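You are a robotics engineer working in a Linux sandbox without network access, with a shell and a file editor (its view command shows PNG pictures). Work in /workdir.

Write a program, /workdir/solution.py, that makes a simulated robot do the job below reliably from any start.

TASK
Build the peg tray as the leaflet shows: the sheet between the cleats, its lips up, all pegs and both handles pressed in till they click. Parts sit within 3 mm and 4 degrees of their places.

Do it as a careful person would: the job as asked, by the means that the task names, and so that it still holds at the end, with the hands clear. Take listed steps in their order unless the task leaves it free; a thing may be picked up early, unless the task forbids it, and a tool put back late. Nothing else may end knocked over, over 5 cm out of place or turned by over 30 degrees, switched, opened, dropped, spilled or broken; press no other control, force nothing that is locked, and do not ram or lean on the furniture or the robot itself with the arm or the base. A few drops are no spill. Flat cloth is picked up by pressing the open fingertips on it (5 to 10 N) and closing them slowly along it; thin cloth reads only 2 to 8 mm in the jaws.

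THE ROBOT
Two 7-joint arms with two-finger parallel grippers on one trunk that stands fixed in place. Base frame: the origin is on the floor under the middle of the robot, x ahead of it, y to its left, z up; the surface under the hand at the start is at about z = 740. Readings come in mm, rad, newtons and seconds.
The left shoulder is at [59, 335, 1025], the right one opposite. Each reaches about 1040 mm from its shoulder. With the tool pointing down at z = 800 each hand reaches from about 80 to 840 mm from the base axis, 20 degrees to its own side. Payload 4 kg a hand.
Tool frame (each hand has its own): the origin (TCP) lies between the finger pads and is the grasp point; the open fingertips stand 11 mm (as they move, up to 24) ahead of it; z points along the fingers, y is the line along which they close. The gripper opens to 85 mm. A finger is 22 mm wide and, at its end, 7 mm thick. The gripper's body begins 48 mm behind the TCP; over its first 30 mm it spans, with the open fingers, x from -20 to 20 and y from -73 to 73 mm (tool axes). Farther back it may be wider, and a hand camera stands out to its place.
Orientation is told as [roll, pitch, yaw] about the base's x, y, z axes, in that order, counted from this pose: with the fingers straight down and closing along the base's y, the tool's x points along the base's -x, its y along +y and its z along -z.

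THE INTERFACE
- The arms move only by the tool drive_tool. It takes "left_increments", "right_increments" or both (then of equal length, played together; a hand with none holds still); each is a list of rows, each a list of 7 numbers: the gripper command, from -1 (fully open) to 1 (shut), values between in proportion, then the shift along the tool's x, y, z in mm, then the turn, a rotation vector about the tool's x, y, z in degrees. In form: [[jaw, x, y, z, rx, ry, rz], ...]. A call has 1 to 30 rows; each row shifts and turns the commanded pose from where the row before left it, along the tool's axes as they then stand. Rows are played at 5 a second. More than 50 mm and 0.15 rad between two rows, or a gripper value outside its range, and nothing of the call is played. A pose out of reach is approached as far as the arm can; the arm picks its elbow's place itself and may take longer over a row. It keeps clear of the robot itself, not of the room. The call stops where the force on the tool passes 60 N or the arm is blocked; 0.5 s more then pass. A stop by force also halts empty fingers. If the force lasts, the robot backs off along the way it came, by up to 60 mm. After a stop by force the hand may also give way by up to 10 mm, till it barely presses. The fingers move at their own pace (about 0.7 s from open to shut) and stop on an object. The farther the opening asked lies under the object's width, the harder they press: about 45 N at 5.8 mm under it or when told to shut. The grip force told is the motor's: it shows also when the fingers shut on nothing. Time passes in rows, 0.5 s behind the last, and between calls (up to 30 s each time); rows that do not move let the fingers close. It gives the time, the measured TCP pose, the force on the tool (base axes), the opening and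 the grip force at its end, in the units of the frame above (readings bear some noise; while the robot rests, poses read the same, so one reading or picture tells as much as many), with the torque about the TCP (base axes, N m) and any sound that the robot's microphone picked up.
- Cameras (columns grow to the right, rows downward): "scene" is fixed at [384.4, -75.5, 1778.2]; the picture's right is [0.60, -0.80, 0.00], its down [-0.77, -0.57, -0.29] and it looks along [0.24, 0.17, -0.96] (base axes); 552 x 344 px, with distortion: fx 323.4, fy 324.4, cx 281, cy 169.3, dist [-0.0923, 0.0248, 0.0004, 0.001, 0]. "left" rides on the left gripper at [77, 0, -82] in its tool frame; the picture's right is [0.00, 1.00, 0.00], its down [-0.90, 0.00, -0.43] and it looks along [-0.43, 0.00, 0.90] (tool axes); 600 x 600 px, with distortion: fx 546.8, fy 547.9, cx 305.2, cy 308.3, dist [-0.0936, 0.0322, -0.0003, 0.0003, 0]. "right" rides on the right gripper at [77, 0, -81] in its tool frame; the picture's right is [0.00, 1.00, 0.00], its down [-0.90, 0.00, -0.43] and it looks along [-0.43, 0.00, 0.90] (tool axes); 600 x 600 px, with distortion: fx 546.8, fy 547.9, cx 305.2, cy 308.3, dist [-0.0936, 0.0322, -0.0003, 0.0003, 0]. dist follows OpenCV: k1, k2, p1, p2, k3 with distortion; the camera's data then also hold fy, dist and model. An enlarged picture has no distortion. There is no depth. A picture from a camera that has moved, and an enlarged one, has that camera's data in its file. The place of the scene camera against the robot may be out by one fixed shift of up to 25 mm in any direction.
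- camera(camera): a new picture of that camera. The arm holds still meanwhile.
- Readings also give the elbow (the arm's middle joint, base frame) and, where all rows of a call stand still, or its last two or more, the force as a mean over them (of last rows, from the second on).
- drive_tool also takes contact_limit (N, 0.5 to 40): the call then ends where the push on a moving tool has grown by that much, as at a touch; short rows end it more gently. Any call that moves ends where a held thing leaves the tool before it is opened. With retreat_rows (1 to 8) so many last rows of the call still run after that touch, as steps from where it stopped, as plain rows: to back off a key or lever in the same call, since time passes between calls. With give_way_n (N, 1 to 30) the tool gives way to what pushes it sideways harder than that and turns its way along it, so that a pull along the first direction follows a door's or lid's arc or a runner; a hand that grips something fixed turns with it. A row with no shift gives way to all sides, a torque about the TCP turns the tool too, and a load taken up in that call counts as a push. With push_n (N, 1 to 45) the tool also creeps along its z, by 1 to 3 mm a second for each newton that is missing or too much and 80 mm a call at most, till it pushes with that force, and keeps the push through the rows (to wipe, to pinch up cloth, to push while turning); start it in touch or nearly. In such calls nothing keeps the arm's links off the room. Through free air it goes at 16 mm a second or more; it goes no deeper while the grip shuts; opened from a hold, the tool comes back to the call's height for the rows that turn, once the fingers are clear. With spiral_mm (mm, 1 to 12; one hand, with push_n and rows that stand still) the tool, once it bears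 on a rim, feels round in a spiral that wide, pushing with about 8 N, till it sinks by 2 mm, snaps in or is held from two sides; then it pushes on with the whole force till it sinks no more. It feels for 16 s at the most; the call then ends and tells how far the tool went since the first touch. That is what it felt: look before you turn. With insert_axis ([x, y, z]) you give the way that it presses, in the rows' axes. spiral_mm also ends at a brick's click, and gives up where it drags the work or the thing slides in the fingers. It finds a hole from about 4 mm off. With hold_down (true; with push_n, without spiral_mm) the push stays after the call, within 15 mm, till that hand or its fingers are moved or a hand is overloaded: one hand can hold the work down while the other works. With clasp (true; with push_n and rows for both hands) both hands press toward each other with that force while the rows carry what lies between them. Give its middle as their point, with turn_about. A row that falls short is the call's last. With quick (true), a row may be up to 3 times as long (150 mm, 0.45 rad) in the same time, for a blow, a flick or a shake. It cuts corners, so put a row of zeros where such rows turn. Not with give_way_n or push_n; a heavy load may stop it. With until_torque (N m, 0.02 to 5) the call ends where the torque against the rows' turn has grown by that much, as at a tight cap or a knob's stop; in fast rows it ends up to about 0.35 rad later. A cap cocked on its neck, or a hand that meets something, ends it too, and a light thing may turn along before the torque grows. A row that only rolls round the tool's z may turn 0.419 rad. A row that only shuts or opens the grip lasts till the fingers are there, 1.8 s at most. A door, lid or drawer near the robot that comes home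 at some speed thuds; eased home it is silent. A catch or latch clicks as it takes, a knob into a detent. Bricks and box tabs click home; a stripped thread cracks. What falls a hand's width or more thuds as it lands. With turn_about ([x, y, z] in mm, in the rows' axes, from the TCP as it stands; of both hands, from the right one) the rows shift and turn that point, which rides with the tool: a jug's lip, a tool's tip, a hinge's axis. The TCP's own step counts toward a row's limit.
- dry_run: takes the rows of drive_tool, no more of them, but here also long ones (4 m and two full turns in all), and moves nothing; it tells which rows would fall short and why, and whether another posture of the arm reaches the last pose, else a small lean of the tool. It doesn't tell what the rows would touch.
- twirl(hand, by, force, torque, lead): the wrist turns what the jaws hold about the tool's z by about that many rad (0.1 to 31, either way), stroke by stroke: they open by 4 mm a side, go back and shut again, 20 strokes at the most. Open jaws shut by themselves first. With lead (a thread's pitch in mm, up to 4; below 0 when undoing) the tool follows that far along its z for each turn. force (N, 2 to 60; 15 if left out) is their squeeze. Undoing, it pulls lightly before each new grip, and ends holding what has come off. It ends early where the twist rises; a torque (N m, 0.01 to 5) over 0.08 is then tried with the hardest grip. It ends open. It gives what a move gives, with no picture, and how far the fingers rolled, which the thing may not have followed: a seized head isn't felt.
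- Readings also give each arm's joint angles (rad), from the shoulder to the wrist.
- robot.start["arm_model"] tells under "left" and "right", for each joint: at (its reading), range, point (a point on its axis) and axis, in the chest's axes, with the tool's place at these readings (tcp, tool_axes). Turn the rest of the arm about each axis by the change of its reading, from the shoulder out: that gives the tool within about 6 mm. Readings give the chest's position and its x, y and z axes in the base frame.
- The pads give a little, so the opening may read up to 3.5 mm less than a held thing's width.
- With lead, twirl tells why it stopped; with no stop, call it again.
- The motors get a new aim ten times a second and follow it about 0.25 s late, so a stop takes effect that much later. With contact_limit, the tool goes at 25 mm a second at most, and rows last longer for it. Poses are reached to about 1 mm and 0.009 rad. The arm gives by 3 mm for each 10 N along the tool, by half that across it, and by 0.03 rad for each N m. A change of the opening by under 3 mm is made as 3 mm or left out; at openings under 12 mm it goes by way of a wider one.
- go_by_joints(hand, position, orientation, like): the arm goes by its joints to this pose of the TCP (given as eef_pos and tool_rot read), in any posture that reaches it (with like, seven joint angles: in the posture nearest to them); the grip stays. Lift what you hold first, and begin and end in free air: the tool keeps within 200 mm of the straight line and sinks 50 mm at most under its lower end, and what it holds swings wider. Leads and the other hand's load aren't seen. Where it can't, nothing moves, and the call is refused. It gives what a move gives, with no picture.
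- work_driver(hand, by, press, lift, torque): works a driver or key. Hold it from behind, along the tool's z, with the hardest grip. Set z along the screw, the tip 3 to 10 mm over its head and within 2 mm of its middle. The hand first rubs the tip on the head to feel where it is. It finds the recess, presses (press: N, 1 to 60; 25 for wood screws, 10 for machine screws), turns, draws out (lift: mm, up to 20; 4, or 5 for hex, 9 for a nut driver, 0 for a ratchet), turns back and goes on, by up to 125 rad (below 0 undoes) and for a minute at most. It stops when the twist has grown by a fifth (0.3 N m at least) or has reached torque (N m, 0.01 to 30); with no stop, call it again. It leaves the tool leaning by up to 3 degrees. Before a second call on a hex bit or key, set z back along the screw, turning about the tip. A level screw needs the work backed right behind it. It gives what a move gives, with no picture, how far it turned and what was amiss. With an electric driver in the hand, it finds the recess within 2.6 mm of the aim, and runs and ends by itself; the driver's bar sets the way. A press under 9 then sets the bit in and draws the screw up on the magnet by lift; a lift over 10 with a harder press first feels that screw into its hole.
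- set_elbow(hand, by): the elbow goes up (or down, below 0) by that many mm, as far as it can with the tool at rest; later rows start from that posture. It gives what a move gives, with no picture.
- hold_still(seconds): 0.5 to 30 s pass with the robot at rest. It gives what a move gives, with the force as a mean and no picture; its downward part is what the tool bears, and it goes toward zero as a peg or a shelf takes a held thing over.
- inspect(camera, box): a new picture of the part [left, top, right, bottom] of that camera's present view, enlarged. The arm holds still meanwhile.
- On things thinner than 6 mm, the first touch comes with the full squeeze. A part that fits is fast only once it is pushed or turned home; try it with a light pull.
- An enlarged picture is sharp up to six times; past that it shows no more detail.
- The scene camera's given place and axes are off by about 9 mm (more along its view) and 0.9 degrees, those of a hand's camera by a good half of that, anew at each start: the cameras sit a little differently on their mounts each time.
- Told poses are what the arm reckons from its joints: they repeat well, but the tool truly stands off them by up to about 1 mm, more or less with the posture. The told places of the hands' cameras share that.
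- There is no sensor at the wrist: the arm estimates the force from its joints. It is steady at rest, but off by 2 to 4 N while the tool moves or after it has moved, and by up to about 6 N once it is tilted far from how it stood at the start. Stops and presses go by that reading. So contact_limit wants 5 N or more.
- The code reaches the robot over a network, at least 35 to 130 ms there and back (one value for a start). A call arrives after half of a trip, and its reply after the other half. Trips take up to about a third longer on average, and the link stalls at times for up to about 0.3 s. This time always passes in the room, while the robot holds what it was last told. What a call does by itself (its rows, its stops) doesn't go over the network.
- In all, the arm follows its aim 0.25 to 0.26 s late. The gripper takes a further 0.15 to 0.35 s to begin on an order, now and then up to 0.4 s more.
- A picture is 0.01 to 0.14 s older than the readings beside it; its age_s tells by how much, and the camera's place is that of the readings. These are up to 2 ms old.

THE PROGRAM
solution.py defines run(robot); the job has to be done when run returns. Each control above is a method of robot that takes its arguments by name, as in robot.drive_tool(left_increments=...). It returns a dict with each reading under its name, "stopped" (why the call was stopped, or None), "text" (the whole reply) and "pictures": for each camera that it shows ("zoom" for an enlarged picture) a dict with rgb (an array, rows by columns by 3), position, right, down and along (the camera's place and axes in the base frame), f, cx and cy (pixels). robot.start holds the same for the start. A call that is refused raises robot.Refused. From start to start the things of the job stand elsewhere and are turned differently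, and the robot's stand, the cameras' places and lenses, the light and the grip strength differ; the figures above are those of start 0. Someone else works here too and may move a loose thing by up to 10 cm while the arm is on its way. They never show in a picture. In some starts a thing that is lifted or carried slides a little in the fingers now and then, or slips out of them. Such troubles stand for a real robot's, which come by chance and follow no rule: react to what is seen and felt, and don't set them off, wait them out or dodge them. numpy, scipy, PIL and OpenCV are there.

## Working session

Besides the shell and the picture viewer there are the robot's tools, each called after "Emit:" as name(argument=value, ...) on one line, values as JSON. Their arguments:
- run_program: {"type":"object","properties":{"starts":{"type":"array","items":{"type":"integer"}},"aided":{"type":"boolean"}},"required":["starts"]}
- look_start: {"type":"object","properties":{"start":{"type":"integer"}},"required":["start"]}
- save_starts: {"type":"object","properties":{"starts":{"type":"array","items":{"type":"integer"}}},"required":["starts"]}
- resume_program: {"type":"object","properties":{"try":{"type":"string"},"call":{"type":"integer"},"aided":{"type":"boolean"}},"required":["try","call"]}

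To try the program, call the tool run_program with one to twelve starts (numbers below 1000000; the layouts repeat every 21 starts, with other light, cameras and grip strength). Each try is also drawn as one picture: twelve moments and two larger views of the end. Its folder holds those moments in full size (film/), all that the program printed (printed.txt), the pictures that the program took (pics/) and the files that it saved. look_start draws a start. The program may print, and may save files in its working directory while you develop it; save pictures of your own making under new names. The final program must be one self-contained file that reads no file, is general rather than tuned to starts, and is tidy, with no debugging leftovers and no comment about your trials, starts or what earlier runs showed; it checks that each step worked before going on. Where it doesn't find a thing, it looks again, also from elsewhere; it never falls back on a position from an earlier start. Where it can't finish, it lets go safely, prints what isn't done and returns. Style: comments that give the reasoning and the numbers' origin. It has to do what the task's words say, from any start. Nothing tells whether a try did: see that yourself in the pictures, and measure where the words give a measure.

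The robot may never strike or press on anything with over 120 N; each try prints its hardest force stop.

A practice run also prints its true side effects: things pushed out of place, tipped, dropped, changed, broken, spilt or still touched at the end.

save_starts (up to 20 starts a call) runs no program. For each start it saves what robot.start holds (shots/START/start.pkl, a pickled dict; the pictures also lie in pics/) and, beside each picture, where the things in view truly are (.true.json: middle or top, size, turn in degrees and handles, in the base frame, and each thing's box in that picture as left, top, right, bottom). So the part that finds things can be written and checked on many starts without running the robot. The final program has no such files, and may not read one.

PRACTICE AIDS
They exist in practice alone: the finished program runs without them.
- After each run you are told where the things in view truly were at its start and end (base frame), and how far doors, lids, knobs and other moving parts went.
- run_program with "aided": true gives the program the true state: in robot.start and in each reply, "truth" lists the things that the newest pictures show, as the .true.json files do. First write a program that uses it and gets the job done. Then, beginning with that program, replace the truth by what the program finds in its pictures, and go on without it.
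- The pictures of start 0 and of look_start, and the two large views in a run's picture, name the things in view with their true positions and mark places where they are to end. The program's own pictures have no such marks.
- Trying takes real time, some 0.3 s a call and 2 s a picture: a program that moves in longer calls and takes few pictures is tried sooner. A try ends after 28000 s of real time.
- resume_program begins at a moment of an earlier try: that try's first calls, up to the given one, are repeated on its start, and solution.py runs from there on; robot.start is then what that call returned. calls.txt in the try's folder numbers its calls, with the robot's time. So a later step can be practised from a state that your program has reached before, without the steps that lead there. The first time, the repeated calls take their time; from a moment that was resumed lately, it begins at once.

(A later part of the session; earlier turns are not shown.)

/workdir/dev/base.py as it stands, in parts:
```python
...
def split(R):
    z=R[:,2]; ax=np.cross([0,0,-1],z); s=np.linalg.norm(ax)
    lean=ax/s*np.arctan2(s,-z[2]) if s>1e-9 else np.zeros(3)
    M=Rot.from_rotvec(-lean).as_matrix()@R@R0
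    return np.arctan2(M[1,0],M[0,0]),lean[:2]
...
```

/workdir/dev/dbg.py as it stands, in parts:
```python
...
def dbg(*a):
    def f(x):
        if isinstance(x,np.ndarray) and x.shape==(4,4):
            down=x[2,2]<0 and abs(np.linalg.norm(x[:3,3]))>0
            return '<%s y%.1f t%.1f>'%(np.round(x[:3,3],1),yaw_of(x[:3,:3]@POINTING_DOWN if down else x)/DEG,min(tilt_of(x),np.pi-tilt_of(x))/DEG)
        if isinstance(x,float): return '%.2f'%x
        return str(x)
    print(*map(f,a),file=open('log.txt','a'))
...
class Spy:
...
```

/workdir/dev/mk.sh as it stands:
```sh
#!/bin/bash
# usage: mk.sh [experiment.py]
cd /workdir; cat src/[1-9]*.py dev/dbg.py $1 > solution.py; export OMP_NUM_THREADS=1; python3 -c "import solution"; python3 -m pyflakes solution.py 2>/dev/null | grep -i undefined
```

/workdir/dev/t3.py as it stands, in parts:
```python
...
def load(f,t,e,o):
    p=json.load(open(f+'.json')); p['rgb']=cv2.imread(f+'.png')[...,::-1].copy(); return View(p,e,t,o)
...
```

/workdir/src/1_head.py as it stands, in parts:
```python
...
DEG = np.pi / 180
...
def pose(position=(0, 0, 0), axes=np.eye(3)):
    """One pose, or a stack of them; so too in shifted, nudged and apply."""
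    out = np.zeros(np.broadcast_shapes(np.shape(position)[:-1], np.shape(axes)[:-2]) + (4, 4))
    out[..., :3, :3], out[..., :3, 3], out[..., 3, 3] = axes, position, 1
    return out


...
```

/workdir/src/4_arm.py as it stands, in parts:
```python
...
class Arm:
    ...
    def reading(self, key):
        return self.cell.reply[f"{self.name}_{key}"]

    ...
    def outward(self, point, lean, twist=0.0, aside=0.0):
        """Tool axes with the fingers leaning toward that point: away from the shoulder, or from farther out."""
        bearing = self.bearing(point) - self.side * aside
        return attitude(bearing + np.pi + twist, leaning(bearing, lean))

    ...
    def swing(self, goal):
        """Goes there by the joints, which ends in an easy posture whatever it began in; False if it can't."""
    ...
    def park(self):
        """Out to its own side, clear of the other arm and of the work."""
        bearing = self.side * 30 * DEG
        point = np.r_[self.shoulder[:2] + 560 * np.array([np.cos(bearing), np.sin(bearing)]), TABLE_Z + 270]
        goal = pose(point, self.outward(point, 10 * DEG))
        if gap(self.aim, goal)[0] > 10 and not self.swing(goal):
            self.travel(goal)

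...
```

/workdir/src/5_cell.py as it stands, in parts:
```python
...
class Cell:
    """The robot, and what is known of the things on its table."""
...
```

```bash
cd /workdir; python3 - <<'E'
import pickle,glob,numpy as np
np.set_printoptions(precision=2,suppress=True,linewidth=200)
s=pickle.load(open('shots/77/start.pkl','rb'))
print(s['left_joint angles'],s['right_joint angles'],s['left_elbow'],s['right_elbow'],s['left_eef_pos'])
print(s['arm_model'])
for f in sorted(glob.glob('shots/*/start.pkl'),key=lambda f:int(f.split('/')[1])):
    s=pickle.load(open(f,'rb')); print(f.split('/')[1],np.array(s['left_joint angles']),np.array(s['right_joint angles']), s['left_elbow'], s['right_elbow'])
E
grep -n "view left" runs/046_start77/log.txt | head; sed -n 1,12p runs/046_start77/calls.txt; grep -n go_by runs/046_start77/calls.txt | head -30
```

```text
[2.361, -0.784, 1.395, 1.548, 0.778, 1.71, 2.241] [0.127, 0.353, -0.543, 1.393, 0.182, 1.445, 2.478] [274.8, 527.9, 1326.8] [202.1, -318.0, 1421.0] [465.0, 281.9, 1065.8]
{'left': {'at': [2.36126, -0.78365, 1.39522, 1.54828, 0.77824, 1.71007, 2.24135], 'range': [[-3.05433, 3.05433], [-2.19911, 2.19911], [-3.05433, 3.05433], [0.03491, 2.53073], [-3.05433, 3.05433], [-2.04204, 2.04204], [-3.05433, 3.05433]], 'point': [[60.0, 330.0, -128.4], [63.8, 326.2, 0.0], [173.8, 426.1, 149.0], [275.4, 528.3, 302.4], [399.9, 364.3, 335.9], [465.0, 282.1, 350.6], [464.9, 281.9, 183.2]], 'axis': [[0.0, 0.0, -1.0], [0.7035, -0.7107, 0.0], [0.5017, 0.4967, 0.7083], [0.6185, 0.3665, -0.6951], [0.616, -0.7753, 0.1392], [0.783, 0.6221, 0.0001], [0.0004, -0.0003, -1.0]], 'slides': [False, False, False, False, False, False, False], 'tcp': [465.0, 281.9, 41.1], 'tool_axes': [[-1.0, -0.0007, -0.0004], [-0.0007, 1.0, -0.0003], [0.0004, -0.0003, -1.0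]]}, 'right': {'at': [0.12706, 0.35308, -0.5421, 1.3933, 0.18099, 1.44426, 2.47749], 'range': [[-3.05433, 3.05433], [-2.19911, 2.19911], [-3.05433, 3.05433], [0.03491, 2.53073], [-3.05433, 3.05433], [-2.04204, 2.04204], [-3.05433, 3.05433]], 'point': [[60.0, -330.0, -128.4], [60.7, -335.3, 0.0], [133.7, -332.4, 197.4], [202.1, -318.2, 395.9], [361.1, -185.7, 370.9], [443.7, -120.7, 357.5], [443.7, -120.6, 190.1]], 'axis': [[0.0, 0.0, 1.0], [-0.1267, 0.9919, 0.0], [-0.343, -0.0438, -0.9383], [-0.5887, 0.7884, 0.1784], [-0.781, -0.6117, 0.1258], [-0.6166, 0.7873, -0.0002], [-0.0004, -0.0001, 1.0]], 'slides': [False, False, False, False, False, False, False], 'tcp': [443.7, -120.6, 48.0], 'tool_axes': [[-1.0, -0.0004, -0.0004], [-0.0004, 1.0, 0.0001], [0.0004, 0.0001, -1.0]]}}
0 [-0.17  0.58 -0.86  1.4   0.44  1.36  2.45] [-0.45  0.57 -1.17  1.42  0.52  1.49  2.45] [283.0, 376.0, 1379.0] [255.2, -434.8, 1383.0]
1 [-0.25  0.48 -0.84  1.35  0.36  1.46  2.56] [-0.09  0.54 -0.71  1.39  0.35  1.34  2.51] [242.8, 384.0, 1399.9] [272.1, -354.9, 1386.9]
2 [-0.03  0.25 -0.56  1.52  0.13  1.41  2.61] [-0.59  0.36 -1.28  1.55  0.34  1.49  2.44] [162.1, 339.0, 1433.1] [172.2, -418.0, 1421.0]
3 [-0.27  0.57 -0.9   1.5   0.46  1.28  2.46] [-0.02  0.57 -0.7   1.31  0.36  1.38  2.48] [273.1, 396.9, 1381.9] [283.9, -341.8, 1381.1]
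4 [-0.36  0.65 -1.18  1.4   0.59  1.48  2.35] [-0.49  0.51 -1.12  1.44  0.45  1.48  2.52] [288.9, 427.2, 1365.0] [231.0, -431.9, 1394.9]
5 [ 0.02  0.41 -0.73  1.42  0.27  1.42  2.38] [-0.44  0.58 -1.12  1.48  0.52  1.4   2.44] [224.2, 332.9, 1412.1] [260.9, -432.9, 1379.9]
6 [ 0.05  0.25 -0.46  1.54  0.11  1.38  2.63] [-0.13  0.33 -0.78  1.51  0.23  1.4   2.48] [159.9, 331.0, 1434.0] [189.0, -354.9, 1424.9]
7 [-0.41  0.65 -1.21  1.45  0.61  1.46  2.35] [ 0.02  0.56 -0.6   1.37  0.32  1.3   2.51] [285.0, 438.9, 1363.1] [282.0, -331.2, 1382.0]
8 [-0.45  0.6  -1.21  1.42  0.56  1.5   2.4 ] [-0.53  0.62 -1.29  1.48  0.6   1.48  2.39] [266.2, 440.1, 1375.1] [262.0, -461.0, 1370.0]
9 [-0.13  0.37 -0.48  1.52  0.18  1.29  2.77] [-0.46  0.56 -1.18  1.39  0.52  1.53  2.45] [209.0, 355.1, 1418.1] [253.0, -435.0, 1384.0]
10 [-0.07  0.51 -0.67  1.32  0.31  1.42  2.56] [-0.48  0.55 -1.18  1.41  0.5   1.5   2.48] [260.1, 351.1, 1393.9] [244.0, -437.9, 1387.0]
11 [ 0.05  0.58 -0.63  1.28  0.34  1.39  2.48] [-0.43  0.58 -1.12  1.49  0.53  1.4   2.43] [287.0, 325.0, 1379.3] [262.8, -432.9, 1379.1]
12 [-0.45  0.69 -1.29  1.46  0.66  1.49  2.31] [ 0.07  0.34 -0.59  1.39  0.18  1.47  2.49] [291.0, 453.9, 1353.9] [196.0, -327.1, 1422.8]
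13 [-0.49  0.45 -1.02  1.47  0.38  1.44  2.61] [-0.19  0.29 -0.8   1.48  0.21  1.46  2.53] [212.9, 421.1, 1406.0] [172.0, -359.1, 1429.1]
14 [-0.55  0.45 -1.03  1.56  0.4   1.36  2.61] [-0.35  0.58 -1.07  1.41  0.51  1.45  2.43] [209.1, 429.9, 1405.1] [269.2, -416.1, 1380.0]
15 [ 0.35  0.43 -0.36  1.37  0.15  1.36  2.43] [-0.89  0.66 -1.6   1.62  0.66  1.55  2.41] [225.0, 275.9, 1408.0] [208.9, -534.0, 1361.9]
16 [-0.52  0.51 -1.05  1.59  0.45  1.31  2.54] [-0.47  0.53 -1.09  1.49  0.47  1.41  2.5 ] [229.0, 435.9, 1395.9] [239.1, -431.8, 1392.1]
17 [-0.16  0.48 -0.69  1.44  0.31  1.33  2.59] [-0.02  0.32 -0.66  1.44  0.2   1.45  2.5 ] [247.0, 367.0, 1399.9] [190.0, -338.9, 1425.0]
18 [-0.05  0.16 -0.45  1.56  0.07  1.43  2.73] [-0.48  0.59 -1.14  1.56  0.55  1.34  2.43] [125.0, 339.0, 1440.8] [258.9, -444.9, 1377.0]
19 [-0.56  0.48 -1.43  1.53  0.48  1.54  2.28] [-0.23  0.56 -0.9   1.42  0.44  1.36  2.46] [215.0, 441.1, 1400.0] [272.9, -387.9, 1383.2]
77 [ 2.36 -0.78  1.4   1.55  0.78  1.71  2.24] [ 0.13  0.35 -0.54  1.39  0.18  1.45  2.48] [274.8, 527.9, 1326.8] [202.1, -318.0, 1421.0]
372:   view left heading 20 <[389.6 108.7 911.6] y20.4 t20.5> [0.867, 0.304, 0.026, 2.063, 0.513, 0.712, 1.562] 1866.20
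373:   view left heading -120 <[646.3 352.2 949. ] y-119.9 t20.4> [2.707, -0.995, 2.45, 0.784, 0.248, 1.663, -1.084] 1875.10
380:   view left heading 20 <[389.4 108.5 911.3] y20.1 t20.6> [0.857, 0.302, 0.014, 2.07, 0.524, 0.702, 1.553] 1906.70
381:   view left heading -120 <[646.  352.  950.1] y-120.1 t20.6> [2.705, -1.002, 2.433, 0.773, 0.262, 1.677, -1.089] 1915.70
386:   view left heading 20 <[334.5  87.4 949.5] y20.3 t20.7> [1.056, 0.201, 0.045, 2.051, 0.459, 0.866, 1.48] 1935.10
387:   view left heading -120 <[646.2 351.7 949.1] y-119.7 t20.5> [2.707, -1.0, 2.44, 0.777, 0.257, 1.672, -1.094] 1943.50
393:   view left heading -122 <[562.1 268.8 905.1] y-122.3 t8.5> [2.735, -0.74, 2.414, 1.452, 0.356, 1.173, -1.347] 2049.00
394:   view left heading 78 <[465.   31.2 905.4] y77.9 t8.7> [0.92, 0.648, 0.349, 1.449, -0.077, 1.141, 1.185] 2057.10
401:   view left heading -120 <[617.2 300.1 911.2] y-119.9 t20.6> [2.688, -0.949, 2.391, 1.068, 0.264, 1.447, -1.194] 2127.20
1 8.2 s go_by_joints
2 13.6 s drive_tool
3 13.7 s camera
4 17.8 s drive_tool
5 17.8 s camera
6 23.1 s drive_tool
7 23.2 s camera
8 26.8 s drive_tool
9 26.9 s camera
10 32.3 s drive_tool
11 32.4 s camera
12 35.6 s drive_tool
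1:1 8.2 s go_by_joints
18:18 51.4 s go_by_joints
77:77 150.7 s go_by_joints
84:84 164.7 s go_by_joints
87:87 193.3 s go_by_joints
123:123 247.0 s go_by_joints
158:158 300.4 s go_by_joints
197:197 358.5 s go_by_joints
238:238 419.4 s go_by_joints
315:315 453.6 s go_by_joints
322:322 472.6 s go_by_joints
329:329 500.3 s go_by_joints
333:333 511.4 s go_by_joints
335:335 522.8 s go_by_joints
337:337 546.2 s go_by_joints
353:353 561.8 s go_by_joints
359:359 579.8 s go_by_joints
366:366 607.5 s go_by_joints
370:370 619.4 s go_by_joints
372:372 630.7 s go_by_joints
374:374 651.4 s go_by_joints
390:390 667.7 s go_by_joints
396:396 686.1 s go_by_joints
403:403 713.0 s go_by_joints
407:407 725.0 s go_by_joints
409:409 736.4 s go_by_joints
411:411 757.5 s go_by_joints
427:427 773.0 s go_by_joints
433:433 791.1 s go_by_joints
440:440 818.0 s go_by_joints
```

```bash
cd /workdir; cut -c1-330 runs/046_start68/log.txt | head -50
```

```text
calibrated right [-0.6   4.79  1.26] [-0.15 -0.18 -0.54] slip 0.60 rms 0.06 [10, 9, 8, 10, 4] <[671.2 146.3 756. ] y178.6 t0.0>
calibrated left [-6.5   3.48 12.65] [-0.5  -0.1  -0.14] slip 0.72 rms 0.06 [10, 9, 8, 10, 4] <[670.  146.2 756. ] y178.6 t0.0>
state None
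sheet <[743.9 428.3 740. ] y177.4 t0.0> plan left <[  2.  -94.   26.9] y0.0 t5.0> 0
   felt l 100.90 <[745.9 522.3 766.5] y177.1 t5.0> aim-err [0. 0. 0.] F [0.0, -0.1, 0.8] o 25.10 ["stopped in row 9 (left hand): the force on the tool changed by as much as was asked; the commanded pose now lies on the row's line, as far along as the tool got"]
depth [-0.26  0.04 -0.37]
   lifted 55 38.3 l 105.60 <[745.9 522.5 822.6] y177.1 t5.2> aim-err [ 0.    0.1  -0.01] F [-0.5, 0.4, -4.8] o 2.00 
      NOTE [60 drive_tool 125.4] stopped in row 4 (left hand): the held thing left the tool; the commanded pose is now the measured one
SETBACK sheet it slipped out of the jaws 60 
sheet <[638.2 290.2 754.7] y-1.6 t8.7> plan left <[ 0. 94. 26.] y180.0 t0.0> 3.14
   felt l 162.80 <[641.  386.8 766.2] y178.5 t8.6> aim-err [0. 0. 0.] F [-1.0, -0.4, 1.4] o 24.80 ["stopped in row 7 (left hand): the force on the tool changed by as much as was asked; the commanded pose now lies on the row's line, as far along as the tool got"]
depth [ 0.24 -0.18  0.06]
   lifted 40 38.5 l 167.00 <[641.3 387.1 807.4] y178.6 t8.6> aim-err [0.15 0.15 0.05] F [0.2, -0.1, -4.7] o 2.00 
   lifted 22 39.8 l 183.20 <[599.9 547.9 843.7] y178.4 t0.5> aim-err [-0.09 -0.11 -0.21] F [-0.7, 1.8, -4.8] o 3.60 
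      NOTE [104 drive_tool 195.6] stopped in row 2 (left hand): the arm was blocked; the commanded pose is now the measured one
   STOPPED l 195.60 <[678.2 263.3 848.1] y177.1 t3.6> aim-err [0. 0. 0.] F [0.2, 3.3, -0.7] o 3.60 ['stops so far: 1', 'stopped in row 2 (left hand): the arm was blocked; the commanded pose is now the measured one']
SETBACK sheet the left arm was stopped: stopped in row 2 (left hand): the arm was blocked; the commanded pose is now the measured one 104 
      MOVED [105] tray board [671. 146. 750.] [709. -18. 750.] -3.00
      MOVED [112] facing sheet [674. 181. 785.] [676. 189. 749.] -3.00
sheet <[675.1 190.1 740. ] y176.7 t0.0> plan left <[  2.  -94.   26.9] y0.0 t5.0> 0
   felt l 257.30 <[679.3 284.4 766.5] y176.6 t5.1> aim-err [0. 0. 0.] F [0.3, 1.2, 1.4] o 24.40 ['stops so far: 1', "stopped in row 8 (left hand): the force on the tool changed by as much as was asked; the commanded pose now lies on the row's line, as far along as the tool got"]
depth [ 0.73  0.36 -0.37]
   lifted 55 38.3 l 261.70 <[679.2 284.4 823. ] y176.6 t4.8> aim-err [-0.05  0.    0.15] F [-0.2, 0.1, -3.6] o 2.00 ['stops so far: 1']
sheet in board 6 <[-0.6 -0.2 13.3] y0.0 t0.2> droop -1.53 slid <[-0.4 -0.8  0.1] y0.0 t0.1> board <[0. 0. 0.] y-0.0 t0.0>
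sheet in board 6 <[-0.5 -0.2  6.8] y-0.0 t0.2> droop -1.32 slid <[-0.4 -0.3 -0.6] y0.0 t0.1> board <[ 0.1 -0.  -0. ] y0.0 t0.0>
sheet in board 6 <[-0.1  0.6  7. ] y0.0 t0.2> droop -1.37 slid <[0.1 0.2 0.3] y0.0 t0.0> board <[ 0.1 -0.  -0. ] y0.0 t0.0>
sheet in board 6 <[-0.1 -1.4  7.4] y0.0 t0.0> droop -1.44 slid <[ 0.2  0.2 -0.1] y0.0 t0.1> board <[ 0.1 -0.  -0. ] y0.0 t0.0>
sheet in board 6 <[0.5 0.2 6.3] y-0.0 t0.0> droop -1.38 slid <[-0.3 -0.4 -0.1] y-0.0 t0.0> board <[ 0.1 -0.  -0. ] y0.0 t0.0>
sheet in board 6 <[-0.4  0.2  7.3] y0.0 t0.0> droop -1.42 slid <[0.1 0.2 0.2] y0.1 t0.1> board <[ 0.1 -0.  -0. ] y0.0 t0.0>
is_laid <[-0.7  0.2  0.4] y0.0 t0.5> 0.67
found <[ 605.2 -151.3  758. ] y-0.2 t0.0> <[ 555.2 -151.4  758. ] y0.5 t0.0> <[ 605.3 -199.3  758. ] y-0.3 t0.0> <[ 555.2 -199.4  758. ] y1.6 t0.0> <[ 605.3 -247.3  758. ] y0.2 t0.0> <[ 555.1 -247.4  758. ] y-0.1 t0.0> <[ 740.2 -163.7  756. ] y0.3 t0.0> <[ 739.6 -234.4  756. ] y0.5 t0.0>
PART 1 184 346.50
plan left stop 0 cost 1.47 true True hold <[ 2.   0.  26.5] y0.0 t20.0> pick <[ 603.7 -150.   784.5] y139.8 t20.0> put <[809.1  26.8 784.5] y156.8 t20.0> goal tilt 0.00
refit <[ 603.7 -151.   758. ] y139.8 t0.0> 0.95
grasped 25.70 43.50 [0.8 1.2 1.3]
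lifts [ 2  7 13 19 19 19 18 18 12  6  0  0  0  0  0  0  0  0  0  0  0]
own 0.71 <[-0.3  0.   0. ] y-0.0 t0.0>
   #1 true-believed [ 1.17 -0.44  0.39] tilt 0
pressed True 13.0/1,-0,-0 10.7/-1,-1,0 9.4/-1,-1,2 8.3/-2,1,5 5.9/-1,0,5 5.3/-2,0,8 4.7/-3,1,11 4.0/-2,1,11 3.5/-4,2,14 -0.3/-3,0,13* at <[-0.4  0.3 -0.3] y-0.1 t0.9>
PART 2 220 416.60
plan right stop 0 cost 1.34 true True hold <[ 5.3  0.  26.3] y0.0 t15.0> pick <[ 549.9 -151.4  784.3] y-179.5 t15.0> put <[800.4 -73.2 784.3] y-163.2 t15.0> goal tilt 0.00
refit <[ 555.  -151.4  758. ] y-179.5 t0.0> 0.95
grasped 26.10 43.70 [-0.5 -0.1  2. ]
lifts [ 2  2  2  4  5 11 17 17 17 16 16 15 15 14 14  8  2  0  0  0]
own 0.67 <[-0.3 -0.  -0. ] y0.0 t0.0>
   #2 true-believed [-0.17 -0.4  -0.2 ] tilt 1
pressed True 12.8/1,1,4 11.2/-0,0,3 9.9/-2,-1,6 8.6/-3,-2,6 6.0/-0,-2,7 5.6/-1,-2,10 5.0/-2,-2,12 4.5/-3,-3,14 4.0/-4,-3,16 0.1/-3,-4,17* at <[0.3 0.5 0.1] y-0.4 t0.6>
PART 3 257 473.00
plan right stop 0 cost 0.93 true True hold <[ 3.4  0.  25.7] y0.0 t10.0> pick <[ 601.9 -199.3  783.7] y179.7 t10.0> put <[709.5  30.5 783.7] y-153.3 t10.0> goal tilt 0.00
refit <[ 605.1 -199.1  758. ] y179.7 t0.0> 0.95
```

Emit:
save_starts(starts=[300,301,302,303,304,305,306,307,308,309,310,311,312,313,314,315,316,317,318,319])

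```text
shots/300: start.pkl, pics/000_scene.true.json, pics/000_right.true.json, pics/000_left.true.json
shots/301: start.pkl, pics/000_scene.true.json, pics/000_right.true.json, pics/000_left.true.json
shots/302: start.pkl, pics/000_scene.true.json, pics/000_right.true.json, pics/000_left.true.json
shots/303: start.pkl, pics/000_scene.true.json, pics/000_right.true.json, pics/000_left.true.json
shots/304: start.pkl, pics/000_scene.true.json, pics/000_right.true.json, pics/000_left.true.json
shots/305: start.pkl, pics/000_scene.true.json, pics/000_right.true.json, pics/000_left.true.json
shots/306: start.pkl, pics/000_scene.true.json, pics/000_right.true.json, pics/000_left.true.json
shots/307: start.pkl, pics/000_scene.true.json, pics/000_right.true.json, pics/000_left.true.json
shots/308: start.pkl, pics/000_scene.true.json, pics/000_right.true.json, pics/000_left.true.json
shots/309: start.pkl, pics/000_scene.true.json, pics/000_right.true.json, pics/000_left.true.json
shots/310: start.pkl, pics/000_scene.true.json, pics/000_right.true.json, pics/000_left.true.json
shots/311: start.pkl, pics/000_scene.true.json, pics/000_right.true.json, pics/000_left.true.json
shots/312: start.pkl, pics/000_scene.true.json, pics/000_right.true.json, pics/000_left.true.json
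shots/313: start.pkl, pics/000_scene.true.json, pics/000_right.true.json, pics/000_left.true.json
shots/314: start.pkl, pics/000_scene.true.json, pics/000_right.true.json, pics/000_left.true.json
shots/315: start.pkl, pics/000_scene.true.json, pics/000_right.true.json, pics/000_left.true.json
shots/316: start.pkl, pics/000_scene.true.json, pics/000_right.true.json, pics/000_left.true.json
shots/317: start.pkl, pics/000_scene.true.json, pics/000_right.true.json, pics/000_left.true.json
shots/318: start.pkl, pics/000_scene.true.json, pics/000_right.true.json, pics/000_left.true.json
shots/319: start.pkl, pics/000_scene.true.json, pics/000_right.true.json, pics/000_left.true.json
```

```bash
cd /workdir; for d in runs/0[234]*; do [ -f $d/log.txt ] || continue; awk -v d=$d '/lifted/{o=$0; sub(/.* o /,"",o); split(o,a," "); s=s" "a[1]"("$2","$3")"} /^sheet in board/{ if(s!=""){x=$0; sub(/.*droop /,"",x); split(x,b," board"); print d, s, "=> droop", b[1]; s=""} } /SETBACK sheet/{ if(s!="") print d, s, "=>", substr($0,9,50); s=""} /^UNSEEN/{ if(s!="") print d,s,"=> UNSEEN"; s=""}' $d/log.txt; done | awk '{ if ($0 ~ /\) [0-9]/ || $0 !~ /droop/) print }' | cut -c1-220 | tail -80
```

```text
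runs/022_start27  2.30(55,25.7) => sheet the left arm was stopped: stopped in row 6 (
runs/022_start28  2.40(55,23.8) => sheet the left arm was stopped: stopped in row 8 (
runs/027_start4  2.40(55,25.4) => UNSEEN
runs/033_start29  2.20(55,33.4) => UNSEEN
runs/034_start39  2.50(55,29.6) => sheet it slipped out of the jaws 44
runs/034_start39  2.10(55,29.1) => sheet the board isn't where it was 69
runs/034_start39  2.10(55,29.1) => sheet the board isn't where it was 93
runs/034_start39  2.10(55,29.5) => sheet the board isn't where it was 117
runs/034_start39  2.10(55,29.5) => sheet the board isn't where it was 141
runs/034_start39  2.10(55,29.7) => sheet the board isn't where it was 165
runs/034_start39  2.10(55,29.6) => sheet the board isn't where it was 186
runs/037_start12  2.70(56,21.5) 2.70(66,21.5) 3.60(15,21.8) => sheet induced 65
runs/037_start12  2.70(48,21.5) 2.70(58,20.8) => droop 4.10 slid <[1.  2.2 1.2] y0.4 t0.1>
runs/037_start13  2.00(54,24.8) => sheet induced 62
runs/037_start13  2.00(38,24.8) => sheet it slipped out of the jaws 92
runs/037_start15  2.00(54,28.6) => sheet induced 58
runs/037_start16  2.50(55,23.3) => sheet induced 59
runs/037_start17  2.00(54,29.1) => sheet induced 68
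runs/037_start19  2.40(55,24.4) => sheet induced 58
runs/037_start3  2.30(55,23.6) => sheet induced 82
runs/037_start39  2.50(57,29.7) => sheet induced 62
runs/037_start39  2.10(54,29.8) 4.40(19,32.0) 4.40(32,32.0) => droop 0.71 slid <[  0.2  -2.9 -11.6] y-0.3 t0.1>
runs/037_start6  5.50(53,19.7) 6.00(114,20.3) 6.50(17,20.2) => sheet induced 64
runs/037_start6  5.30(42,19.5) 5.50(99,20.0) => droop -3.52 slid <[1.3 0.3 0.1] y0.1 t0.2>
runs/037_start8  1.90(53,28.5) => sheet induced 61
runs/038_start39  2.50(57,29.5) 3.60(14,31.5) 4.00(26,31.2) => droop 1.48 slid <[ 0.3 -1.5 -6.7] y0.3 t0.3>
runs/038_start47  4.30(55,21.4) 4.30(94,21.2) => droop -3.38 slid <[-0.6  0.7 -1.2] y0.1 t0.2>
runs/038_start48  2.50(54,24.5) 2.50(64,24.4) => droop 2.07 slid <[-0.4 -0.9 -0.2] y0.1 t0.2>
runs/038_start50  2.40(54,22.9) => UNSEEN
runs/038_start50  2.90(33,23.1) 2.90(50,23.5) => droop -2.76 slid <[ 0.3  0.8 -1.6] y0.2 t0.1>
runs/038_start55  2.80(55,21.4) 2.80(69,21.6) 3.60(14,21.7) => droop 3.02 slid <[-0.2  1.8 -0.5] y0.2 t0.2>
runs/038_start56  3.60(55,20.7) 3.60(82,20.7) => droop -2.90 slid <[-1.2  0.1 -1.2] y-0.1 t0.2>
runs/042_start47  4.30(55,21.7) 4.30(94,21.2) 4.90(10,21.5) => droop -2.74 slid <[-0.8  0.  -0.7] y0.3 t0.2>
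runs/046_start68  2.00(55,38.3) => sheet it slipped out of the jaws 60 
runs/046_start68  2.00(40,38.5) 3.60(22,39.8) => sheet the left arm was stopped: stopped in row 2 (
runs/046_start70  3.70(53,22.1) 3.70(83,22.2) => droop -2.72 slid <[-1.2  1.2 -0.9] y0.2 t0.2>
runs/046_start71  3.20(52,19.9) 3.50(74,20.9) 3.80(10,20.5) => UNSEEN
runs/046_start71  3.80(37,21.3) 5.80(69,22.4) 5.80(103,22.4) => droop -3.03 slid <[ 0.7  0.3 -2. ] y0.3 t0.2>
runs/046_start75  2.40(57,22.8) 2.80(12,23.0) 5.20(29,26.3) 5.20(41,26.0) => droop -1.93 slid <[-0.5 -0.4 -3.6] y-0.3 t0.1>
```

```bash
cd /workdir; md5sum solution.py; python3 - <<'E'
import pickle,glob,numpy as np
np.set_printoptions(precision=2,suppress=True,linewidth=200)
for f in sorted(glob.glob('shots/3??/start.pkl'),key=lambda f:int(f.split('/')[1])):
    s=pickle.load(open(f,'rb')); print(f.split('/')[1],np.array(s['left_joint angles']),np.array(s['right_joint angles']), s['left_eef_pos'], s['right_eef_pos'])
E
```

```text
24639c0c166d80aee774d785d75ae590  solution.py
300 [-0.12  0.34 -0.39  1.58  0.13  1.26  2.84] [-0.26  0.55 -0.86  1.49  0.43  1.3   2.49] [478.8, 257.1, 1016.6] [504.0, -203.3, 993.9]
301 [-0.5   0.76 -1.25  1.47  0.72  1.43  2.37] [ 0.01  0.53 -0.62  1.28  0.3   1.42  2.54] [527.0, 254.1, 985.3] [521.1, -153.5, 1037.0]
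302 [-0.24  0.48 -0.81  1.42  0.35  1.39  2.57] [-0.71  0.69 -1.47  1.62  0.7   1.46  2.33] [500.9, 210.3, 1034.7] [465.5, -280.1, 1013.5]
303 [-0.21  0.51 -0.83  1.37  0.38  1.42  2.53] [-0.25  0.57 -0.87  1.51  0.45  1.27  2.47] [507.0, 194.8, 1039.7] [505.6, -199.6, 981.6]
304 [-0.21  0.46 -0.69  1.51  0.3   1.28  2.62] [-0.53  0.38 -1.25  1.52  0.36  1.5   2.41] [497.6, 219.4, 1006.3] [413.7, -198.8, 1088.0]
305 [-0.21  0.59 -0.9   1.43  0.46  1.35  2.44] [-0.16  0.32 -0.78  1.52  0.23  1.4   2.5 ] [511.4, 183.3, 1000.4] [429.3, -166.9, 1064.2]
306 [-0.09  0.2  -0.55  1.55  0.1   1.42  2.68] [-0.17  0.54 -0.8   1.4   0.39  1.36  2.5 ] [414.8, 198.7, 1083.3] [511.7, -183.5, 1017.1]
307 [-0.14  0.44 -0.62  1.44  0.26  1.34  2.65] [-0.49  0.55 -1.19  1.4   0.5   1.52  2.47] [500.4, 209.4, 1026.7] [487.4, -238.8, 1066.3]
308 [-0.3   0.54 -0.93  1.47  0.43  1.35  2.49] [ 0.09  0.39 -0.63  1.42  0.23  1.41  2.43] [501.1, 211.1, 1013.5] [445.2, -115.0, 1057.9]
309 [ 0.    0.59 -0.74  1.24  0.39  1.45  2.44] [-0.57  0.69 -1.09  1.44  0.61  1.38  2.61] [527.2, 130.7, 1030.9] [540.6, -317.8, 986.0]
310 [-0.51  0.53 -1.05  1.61  0.47  1.29  2.52] [-0.24  0.55 -0.89  1.42  0.42  1.37  2.48] [478.7, 257.2, 996.8] [507.8, -193.6, 1016.4]
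311 [-0.5   0.7  -1.29  1.56  0.68  1.4   2.29] [-0.11  0.55 -0.79  1.3   0.38  1.44  2.49] [491.4, 231.9, 989.0] [517.4, -166.2, 1039.5]
312 [-0.4   0.66 -0.88  1.38  0.51  1.34  2.65] [-0.28  0.5  -0.9   1.36  0.38  1.47  2.54] [558.2, 285.3, 982.3] [500.6, -210.2, 1058.7]
313 [-0.22  0.49 -0.72  1.54  0.33  1.24  2.59] [-0.53  0.38 -1.25  1.52  0.36  1.5   2.41] [497.7, 217.2, 987.9] [413.9, -199.2, 1088.6]
314 [ 0.11  0.36 -0.56  1.47  0.2   1.36  2.47] [-0.16  0.31 -0.79  1.46  0.22  1.47  2.51] [443.0, 123.2, 1044.7] [429.1, -166.4, 1086.2]
315 [-0.46  0.68 -1.25  1.51  0.65  1.42  2.31] [-0.12  0.55 -0.76  1.37  0.37  1.37  2.5 ] [496.7, 220.8, 1001.3] [515.2, -172.6, 1015.3]
316 [-0.13  0.49 -0.66  1.45  0.3   1.31  2.59] [-0.26  0.52 -0.9   1.38  0.4   1.43  2.52] [506.0, 197.0, 1009.4] [504.0, -202.8, 1042.0]
317 [-0.03  0.32 -0.64  1.53  0.19  1.36  2.52] [-0.63  0.64 -1.38  1.53  0.63  1.49  2.38] [433.4, 154.9, 1052.6] [476.2, -261.6, 1034.6]
318 [-0.07  0.42 -0.53  1.36  0.21  1.41  2.68] [-0.4   0.57 -1.07  1.48  0.5   1.39  2.45] [504.3, 202.9, 1053.4] [496.3, -222.0, 1018.9]
319 [-0.25  0.45 -0.79  1.38  0.32  1.44  2.61] [-0.64  0.64 -1.4   1.54  0.64  1.49  2.38] [497.5, 218.0, 1056.7] [474.3, -265.5, 1034.7]
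```

```bash
cd /workdir; for r in 046_start71 046_start75 037_start39 038_start39; do echo == $r; sed -n '3,/^found/p' runs/$r/log.txt | cut -c1-200 | head -32; done; ls runs/046_start68/pics | sed -n 25,60p
```

```text
== 046_start71
state None
sheet <[758.3 533.9 740. ] y139.4 t0.0> plan left <[ 0. 94. 26.] y0.0 t0.0> 0
   felt l 97.80 <[697.3 462.3 766.5] y139.4 t0.4> aim-err [0. 0. 0.] F [0.5, -0.5, 0.8] o 25.00 ["stopped in row 8 (left hand): the force on the tool changed by as much as was asked; the commanded pos
depth [ 0.14 -0.2   0.5 ]
   lifted 52 19.9 l 102.40 <[696.6 462.4 818.9] y139.3 t0.2> aim-err [-0.35  0.05 -0.32] F [1.1, -0.6, -5.1] o 3.20 
   lifted 74 20.9 l 104.00 <[696.9 462.6 842. ] y139.3 t0.1> aim-err [-0.27  0.2   0.24] F [1.5, -0.1, -5.4] o 3.50 
   lifted 10 20.5 l 126.30 <[644.  285.7 853.3] y157.8 t0.2> aim-err [0.06 0.11 0.6 ] F [0.8, -0.8, -6.4] o 3.80 
UNSEEN
is_laid <[0.8 2.1 2. ] y-0.3 t1.1> 2.74
SETBACK sheet the sheet doesn't lie between the cleats 75 
is_laid <[0.8 2.  2. ] y-0.3 t1.0> 2.72
sheet <[736.3 171.4 757.9] y157.8 t1.1> plan left <[  2.  -94.   26.9] y0.0 t5.0> 0
   felt l 179.70 <[770.4 259.7 783.5] y157.9 t5.0> aim-err [0. 0. 0.] F [1.2, -0.3, 2.4] o 25.00 ["stopped in row 8 (left hand): the force on the tool changed by as much as was asked; the commanded po
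depth [0.3  0.03 0.46]
   lifted 37 21.3 l 183.70 <[770.8 259.6 820.8] y157.8 t4.7> aim-err [ 0.2  -0.05 -0.21] F [-0.1, -1.2, -4.3] o 3.80 
   lifted 69 22.4 l 185.40 <[770.6 259.6 853.8] y157.9 t5.2> aim-err [ 0.13 -0.07  0.19] F [1.2, -1.6, -5.4] o 5.80 
   lifted 103 22.4 l 187.20 <[770.8 260.5 887.2] y157.9 t5.2> aim-err [ 0.3   0.6  -0.24] F [1.1, -0.5, -4.7] o 5.80 
sheet in board 6 <[ 1.1  0.2 10.3] y0.0 t0.0> droop -3.03 slid <[ 0.7  0.3 -2. ] y0.3 t0.2> board <[ 0.1  0.3 -0. ] y-0.0 t0.0>
sheet in board 6 <[ 0.6 -0.2  7. ] y-0.1 t0.1> droop -2.07 slid <[-0.3  0.  -0.4] y-0.1 t0.1> board <[ 0.1  0.2 -0. ] y0.0 t0.0>
sheet in board 6 <[-0.6  0.6  7.3] y0.3 t0.1> droop -2.07 slid <[0.2 0.1 0.4] y-0.1 t0.3> board <[ 0.1  0.1 -0. ] y0.0 t0.0>
sheet in board 6 <[-0.9 -0.3  6. ] y0.1 t0.1> droop -1.75 slid <[ 0.5 -0.3 -0.3] y-0.1 t0.2> board <[ 0.1  0.2 -0. ] y0.0 t0.0>
sheet in board 6 <[-0.2  0.2  7.8] y0.0 t0.2> droop -2.11 slid <[-0.6  0.3  0.8] y0.2 t0.1> board <[ 0.   0.1 -0. ] y-0.0 t0.0>
is_laid <[-0.1 -0.  -0.5] y-0.1 t0.4> 0.37
found <[ 654.  -102.5  758. ] y0.1 t0.0> <[ 603.9 -102.6  758. ] y-0.6 t0.0> <[ 654.  -150.5  758. ] y-0.1 t0.0> <[ 603.9 -150.6  758. ] y-1.0 t0.0> <[ 654.1 -198.6  758. ] y0.9 t0.0> <[ 604.  -198.6 
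== 046_start75
state None
sheet <[738.8 603.4 740. ] y6.5 t0.0> plan left <[ -2.  -94.   26.9] y180.0 t5.0> 3.14
   felt l 96.00 <[747.4 509.5 767.4] y-173.8 t4.9> aim-err [0. 0. 0.] F [-2.1, 0.9, 2.4] o 24.80 ["stopped in row 8 (left hand): the force on the tool changed by as much as was asked; the commanded po
depth [ 0.08 -0.29  0.53]
   lifted 57 22.8 l 101.00 <[747.4 509.8 825.4] y-173.8 t4.8> aim-err [0.   0.15 0.19] F [0.0, -0.3, -3.7] o 2.40 
   lifted 12 23.0 l 111.30 <[604.3 506.3 836.7] y164.1 t5.0> aim-err [-0.08 -0.08 -0.4 ] F [-0.1, -0.5, -4.6] o 2.80 
   lifted 29 26.3 l 135.00 <[569.7 456.3 864.5] y88.3 t5.0> aim-err [-1.82  0.17 -1.5 ] F [1.2, 0.1, -4.4] o 5.20 
   lifted 41 26.0 l 136.40 <[570.8 456.  876.3] y88.3 t5.0> aim-err [-0.72 -0.13 -1.6 ] F [0.3, -0.6, -3.8] o 5.20 
sheet in board 5 <[-0.9 -1.2  6.3] y-0.1 t0.1> droop -1.93 slid <[-0.5 -0.4 -3.6] y-0.3 t0.1> board <[0.2 0.1 0. ] y0.0 t0.0>
sheet in board 5 <[ 0.6 -0.6  6.7] y-0.0 t0.0> droop -2.04 slid <[-0.1 -0.2 -0.4] y0.1 t0.1> board <[0.2 0.1 0. ] y0.0 t0.0>
sheet in board 5 <[-0.   0.8  6.9] y-0.1 t0.1> droop -2.01 slid <[0.2 0.1 0.3] y-0.1 t0.1> board <[0.2 0.1 0. ] y0.0 t0.0>
sheet in board 5 <[-0.   0.2  7.2] y-0.2 t0.0> droop -2.08 slid <[ 0.2 -0.1 -0.2] y-0.1 t0.2> board <[0.3 0.1 0. ] y0.0 t0.0>
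is_laid <[-0.2 -0.5 -1.4] y-0.1 t0.4> 0.78
found <[605.7 -52.3 758. ] y1.1 t0.0> <[555.7 -52.4 758. ] y2.1 t0.0> <[ 605.8 -100.3  758. ] y4.4 t0.0> <[ 555.8 -100.4  758. ] y-1.4 t0.0> <[ 605.8 -148.3  758. ] y3.0 t0.0> <[ 555.7 -148.4  758. ] 
== 037_start39
sheet <[709.4 560.  740. ] y2.6 t0.0> plan left <[-2.  94.  26.9] y180.0 t5.0> 0
   felt l 104.00 <[702.8 654.  766.4] y-177.2 t5.1> aim-err [0. 0. 0.] F [2.1, 0.5, 2.4] o 25.30 ["stopped in row 9 (left hand): the force on the tool changed by as much as was asked; the commanded po
depth [-0.27  0.19 -0.47]
   lifted 57 29.7 l 108.80 <[702.7 654.1 824.3] y-177.3 t5.1> aim-err [-0.05  0.05  0.1 ] F [0.8, 0.8, -2.0] o 2.50 
INDUCED sheet <[630.7 395.7 796.4] y71.1 t0.0>
SETBACK sheet induced 62
sheet <[622.2 422.2 753.3] y71.0 t4.5> plan left <[ 0. 94. 26.] y180.0 t0.0> 0
   felt l 178.10 <[533.7 454.4 769.9] y-109.4 t4.7> aim-err [ 0.5  -0.6   0.82] F [2.7, -0.5, 3.1] o 25.30 
depth [ 0.42 -0.35 -6.74]
   lifted 54 29.8 l 182.80 <[534.3 453.9 825.1] y-109.4 t4.9> aim-err [ 0.6  -0.5  -0.18] F [3.9, 0.4, -1.7] o 2.10 
   lifted 19 32.0 l 205.50 <[571.2 312.  847. ] y-109.3 t0.8> aim-err [ 0.85 -0.24  1.41] F [0.4, 0.3, -1.1] o 4.40 
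   lifted 32 32.0 l 206.90 <[570.8 312.2 860.1] y-109.3 t0.7> aim-err [ 0.45 -0.04  0.91] F [0.3, -0.2, -0.4] o 4.40 
sheet in board 5 <[ 0.8 -1.2  2.4] y0.0 t0.1> droop 0.71 slid <[  0.2  -2.9 -11.6] y-0.3 t0.1> board <[-0.  0.  0.] y-0.0 t0.0>
sheet in board 5 <[-0.7  0.1  7.2] y-0.1 t0.1> droop 2.16 slid <[-0.2  0.4  0.5] y-0.1 t0.1> board <[ 0.  0. -0.] y-0.0 t0.0>
sheet in board 5 <[-0.9  0.2  7.1] y-0.1 t0.3> droop 1.94 slid <[-0.1 -0.   0.2] y0.1 t0.1> board <[-0.   0.1 -0. ] y0.0 t0.0>
sheet in board 5 <[ 0.8 -0.5  6.2] y-0.1 t0.2> droop 1.68 slid <[ 0.2 -0.1  0.2] y-0.1 t0.1> board <[ 0.   0.1 -0. ] y-0.0 t0.0>
sheet in board 5 <[0.3 0.5 7.4] y0.3 t0.1> droop 2.23 slid <[-0.3  0.2 -0.5] y-0.0 t0.1> board <[-0.  0. -0.] y-0.0 t0.0>
sheet in board 5 <[-0.3  0.3  6.6] y-0.2 t0.1> droop 2.01 slid <[ 0.1 -0.2  0.5] y0.0 t0.3> board <[-0.  0. -0.] y-0.0 t0.0>
is_laid <[-0.2 -0.2 -1.2] y-0.1 t0.5> 0.33
DONE True 244.90
== 038_start39
state None
sheet <[709.1 559.7 740. ] y2.6 t0.0> plan left <[-2.  94.  26.9] y180.0 t5.0> 0
   felt l 103.50 <[702.7 653.5 766.3] y-177.2 t4.8> aim-err [0. 0. 0.] F [2.7, 0.9, 2.2] o 25.30 ["stopped in row 9 (left hand): the force on the tool changed by as much as was asked; the commanded po
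depth [-0.1  -0.05 -0.57]
   lifted 57 29.5 l 108.30 <[702.5 654.  823.2] y-177.2 t5.1> aim-err [-0.1   0.25 -0.35] F [3.0, 0.6, -2.0] o 2.50 
   lifted 14 31.5 l 142.70 <[576.7 273.8 837.1] y-108.6 t4.9> aim-err [-0.76  0.82 -0.5 ] F [2.2, 0.4, -2.2] o 3.60 
   lifted 26 31.2 l 144.10 <[577.4 274.1 848.8] y-108.6 t4.9> aim-err [-0.06  1.12 -0.7 ] F [3.2, 1.9, -3.2] o 4.00 
sheet in board 5 <[ 1.1 -0.4  6.2] y0.4 t0.5> droop 1.48 slid <[ 0.3 -1.5 -6.7] y0.3 t0.3> board <[0.1 0.  0. ] y-0.0 t0.0>
sheet in board 5 <[-0.7 -0.9  6. ] y-0.2 t0.1> droop 1.67 slid <[ 0.3  0.1 -0.1] y-0.0 t0.3> board <[-0.3  0.  -0. ] y-0.0 t0.0>
sheet in board 5 <[0.5 0.4 7.2] y0.2 t0.1> droop 2.17 slid <[-0.2  0.4  0.2] y0.1 t0.1> board <[-0.2 -0.1 -0. ] y-0.0 t0.0>
sheet in board 5 <[0.6 0.5 7.3] y0.3 t0.1> droop 2.21 slid <[-0.1 -0.1 -0.1] y0.0 t0.1> board <[-0.3  0.  -0. ] y-0.0 t0.0>
sheet in board 5 <[ 0.  -0.4  7.3] y-0.3 t0.2> droop 1.99 slid <[ 0.  -0.2  0.1] y-0.0 t0.1> board <[-0.3  0.  -0. ] y-0.0 t0.0>
sheet in board 5 <[-0.4 -0.1  6.4] y-0.2 t0.0> droop 1.97 slid <[ 0.1 -0.  -0.6] y-0.0 t0.2> board <[-0.3  0.  -0. ] y-0.0 t0.0>
is_laid <[-0.3 -0.1 -1.3] y-0.1 t0.5> 0.52
found <[605.3 -52.8 758. ] y0.6 t0.0> <[555.3 -52.7 758. ] y3.2 t0.0> <[ 605.3 -100.6  758. ] y0.6 t0.0> <[ 555.3 -100.7  758. ] y-0.4 t0.0> <[ 605.2 -148.7  758. ] y1.4 t0.0> <[ 555.2 -148.6  758. ] 
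029_left.json
029_left.png
031_left.json
031_left.png
034_left.json
034_left.png
036_left.json
036_left.png
039_left.json
039_left.png
041_left.json
041_left.png
044_left.json
044_left.png
048_left.json
048_left.png
068_right.json
068_right.png
077_scene.json
077_scene.png
085_left.json
085_left.png
088_left.json
088_left.png
090_left.json
090_left.png
094_left.json
094_left.png
114_right.json
114_right.png
128_scene.json
128_scene.png
136_left.json
136_left.png
138_left.json
138_left.png
```

```bash
cd /workdir; cp -r src src_v8; cat dev/sub.py; cat > dev/e12.py <<'E'

def run(robot):
    robot=Spy(robot)
    c=Cell(robot)
    for arm in c.arms: arm.at_ease=[-0.25,0.5,-0.9,1.45,0,0.7,0]
    arm=c.left
    def j(t): dbg(t,arm.tool,arm.reading('joint angles'),arm.reading('elbow'),c.reply['time_s'],[l[:300] for l in c.reply['text'].split('\n') if not l.startswith(('left_','right_','chest','time_s'))])
    j('start')
    c.right.park()
    arm.park(); j('parked')
    for b,r,z in ((0,450,1050),(0,350,1100),(-20,400,1150),(30,560,1010)):
        point=np.r_[arm.shoulder[:2]+r*np.array([np.cos(b*DEG),np.sin(b*DEG)]),z]
        ok=arm.swing(pose(point,arm.outward(point,10*DEG))); j('swing %s %s'%(ok,(b,r,z)))
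E
dev/mk.sh dev/e12.py
```

```text
def sub(p,*pairs):
    p='/workdir/src/'+p; s=open(p).read()
    for a,b in pairs:
        assert s.count(a)==1,(p,a,s.count(a)); s=s.replace(a,b)
    open(p,'w').write(s)
def between(p,a,b,new):
    p='/workdir/src/'+p; s=open(p).read(); i=s.index(a); j=len(s) if b is None else s.index(b,i)
    open(p,'w').write(s[:i]+new+s[j:])
```

Emit:
run_program(starts=[77], aided=true)

```text
start 77: the program ran to its end; ended at 27 s after 6 calls; force stops 0; side effects: none; picture: runs/049_start77/film.png
truly, at the start (base frame, mm): tray board middle [694.0, 180.0, 750.0], turned 7.0 degrees; facing sheet middle [692.0, 449.0, 749.0], turned 175.0 degrees; locating peg middle [555.0, -2.0, 761.0], turned -90.0 degrees; locating peg middle [555.0, -50.0, 761.0], turned -90.0 degrees; locating peg middle [555.0, -98.0, 761.0], turned -90.0 degrees; locating peg middle [605.0, -2.0, 761.0], turned -90.0 degrees; locating peg middle [605.0, -50.0, 761.0], turned -90.0 degrees; locating peg middle [605.0, -98.0, 761.0], turned -90.0 degrees; carrying handle middle [740.0, -15.0, 775.0], turned -90.0 degrees; carrying handle middle [740.0, -85.0, 775.0], turned -90.0 degrees
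truly, at the end (base frame, mm): tray board middle [694.0, 180.0, 750.0], turned 7.0 degrees; facing sheet middle [692.0, 449.0, 749.0], turned 175.0 degrees; locating peg middle [555.0, -2.0, 761.0], turned -90.0 degrees; locating peg middle [555.0, -50.0, 761.0], turned -90.0 degrees; locating peg middle [555.0, -98.0, 761.0], turned -90.0 degrees; locating peg middle [605.0, -2.0, 761.0], turned -90.0 degrees; locating peg middle [605.0, -50.0, 761.0], turned -90.0 degrees; locating peg middle [605.0, -98.0, 761.0], turned -90.0 degrees; carrying handle middle [740.0, -15.0, 775.0], turned -90.0 degrees; carrying handle middle [740.0, -85.0, 775.0], turned -90.0 degrees
```

```bash
cd /workdir; cut -c1-420 runs/049_start77/log.txt; ls runs | tail -4
```

```text
start <[ 465.   281.9 1065.8] y0.0 t0.0> [2.361, -0.784, 1.395, 1.548, 0.778, 1.71, 2.241] [274.8, 527.9, 1326.8] 0.00 []
parked <[ 544.6  615.  1009.7] y-150.0 t10.1> [-0.747, 0.536, -0.363, 1.307, 0.216, 1.159, -0.148] [212.1, 479.2, 1387.9] 17.00 []
swing True (0, 450, 1050) <[ 508.8  335.6 1050. ] y-179.9 t9.9> [-0.393, 0.257, -0.485, 1.597, 0.143, 1.147, -0.117] [152.9, 375.1, 1433.1] 19.40 []
swing True (0, 350, 1100) <[ 408.8  334.8 1100. ] y-179.9 t9.9> [-0.492, -0.03, -0.454, 1.726, -0.019, 1.271, 0.042] [44.0, 328.1, 1445.0] 21.70 []
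swing True (-20, 400, 1150) <[ 435.2  197.3 1150.6] y160.2 t9.9> [0.054, 0.086, -0.314, 1.454, 0.033, 1.435, -0.023] [93.9, 334.0, 1444.1] 23.60 []
swing True (30, 560, 1010) <[ 544.3  615.7 1009.6] y-150.1 t9.7> [-0.756, 0.541, -0.374, 1.3, 0.216, 1.168, -0.143] [212.0, 481.0, 1387.1] 26.50 []
046_start77
046_start78
046_start79
049_start77
```

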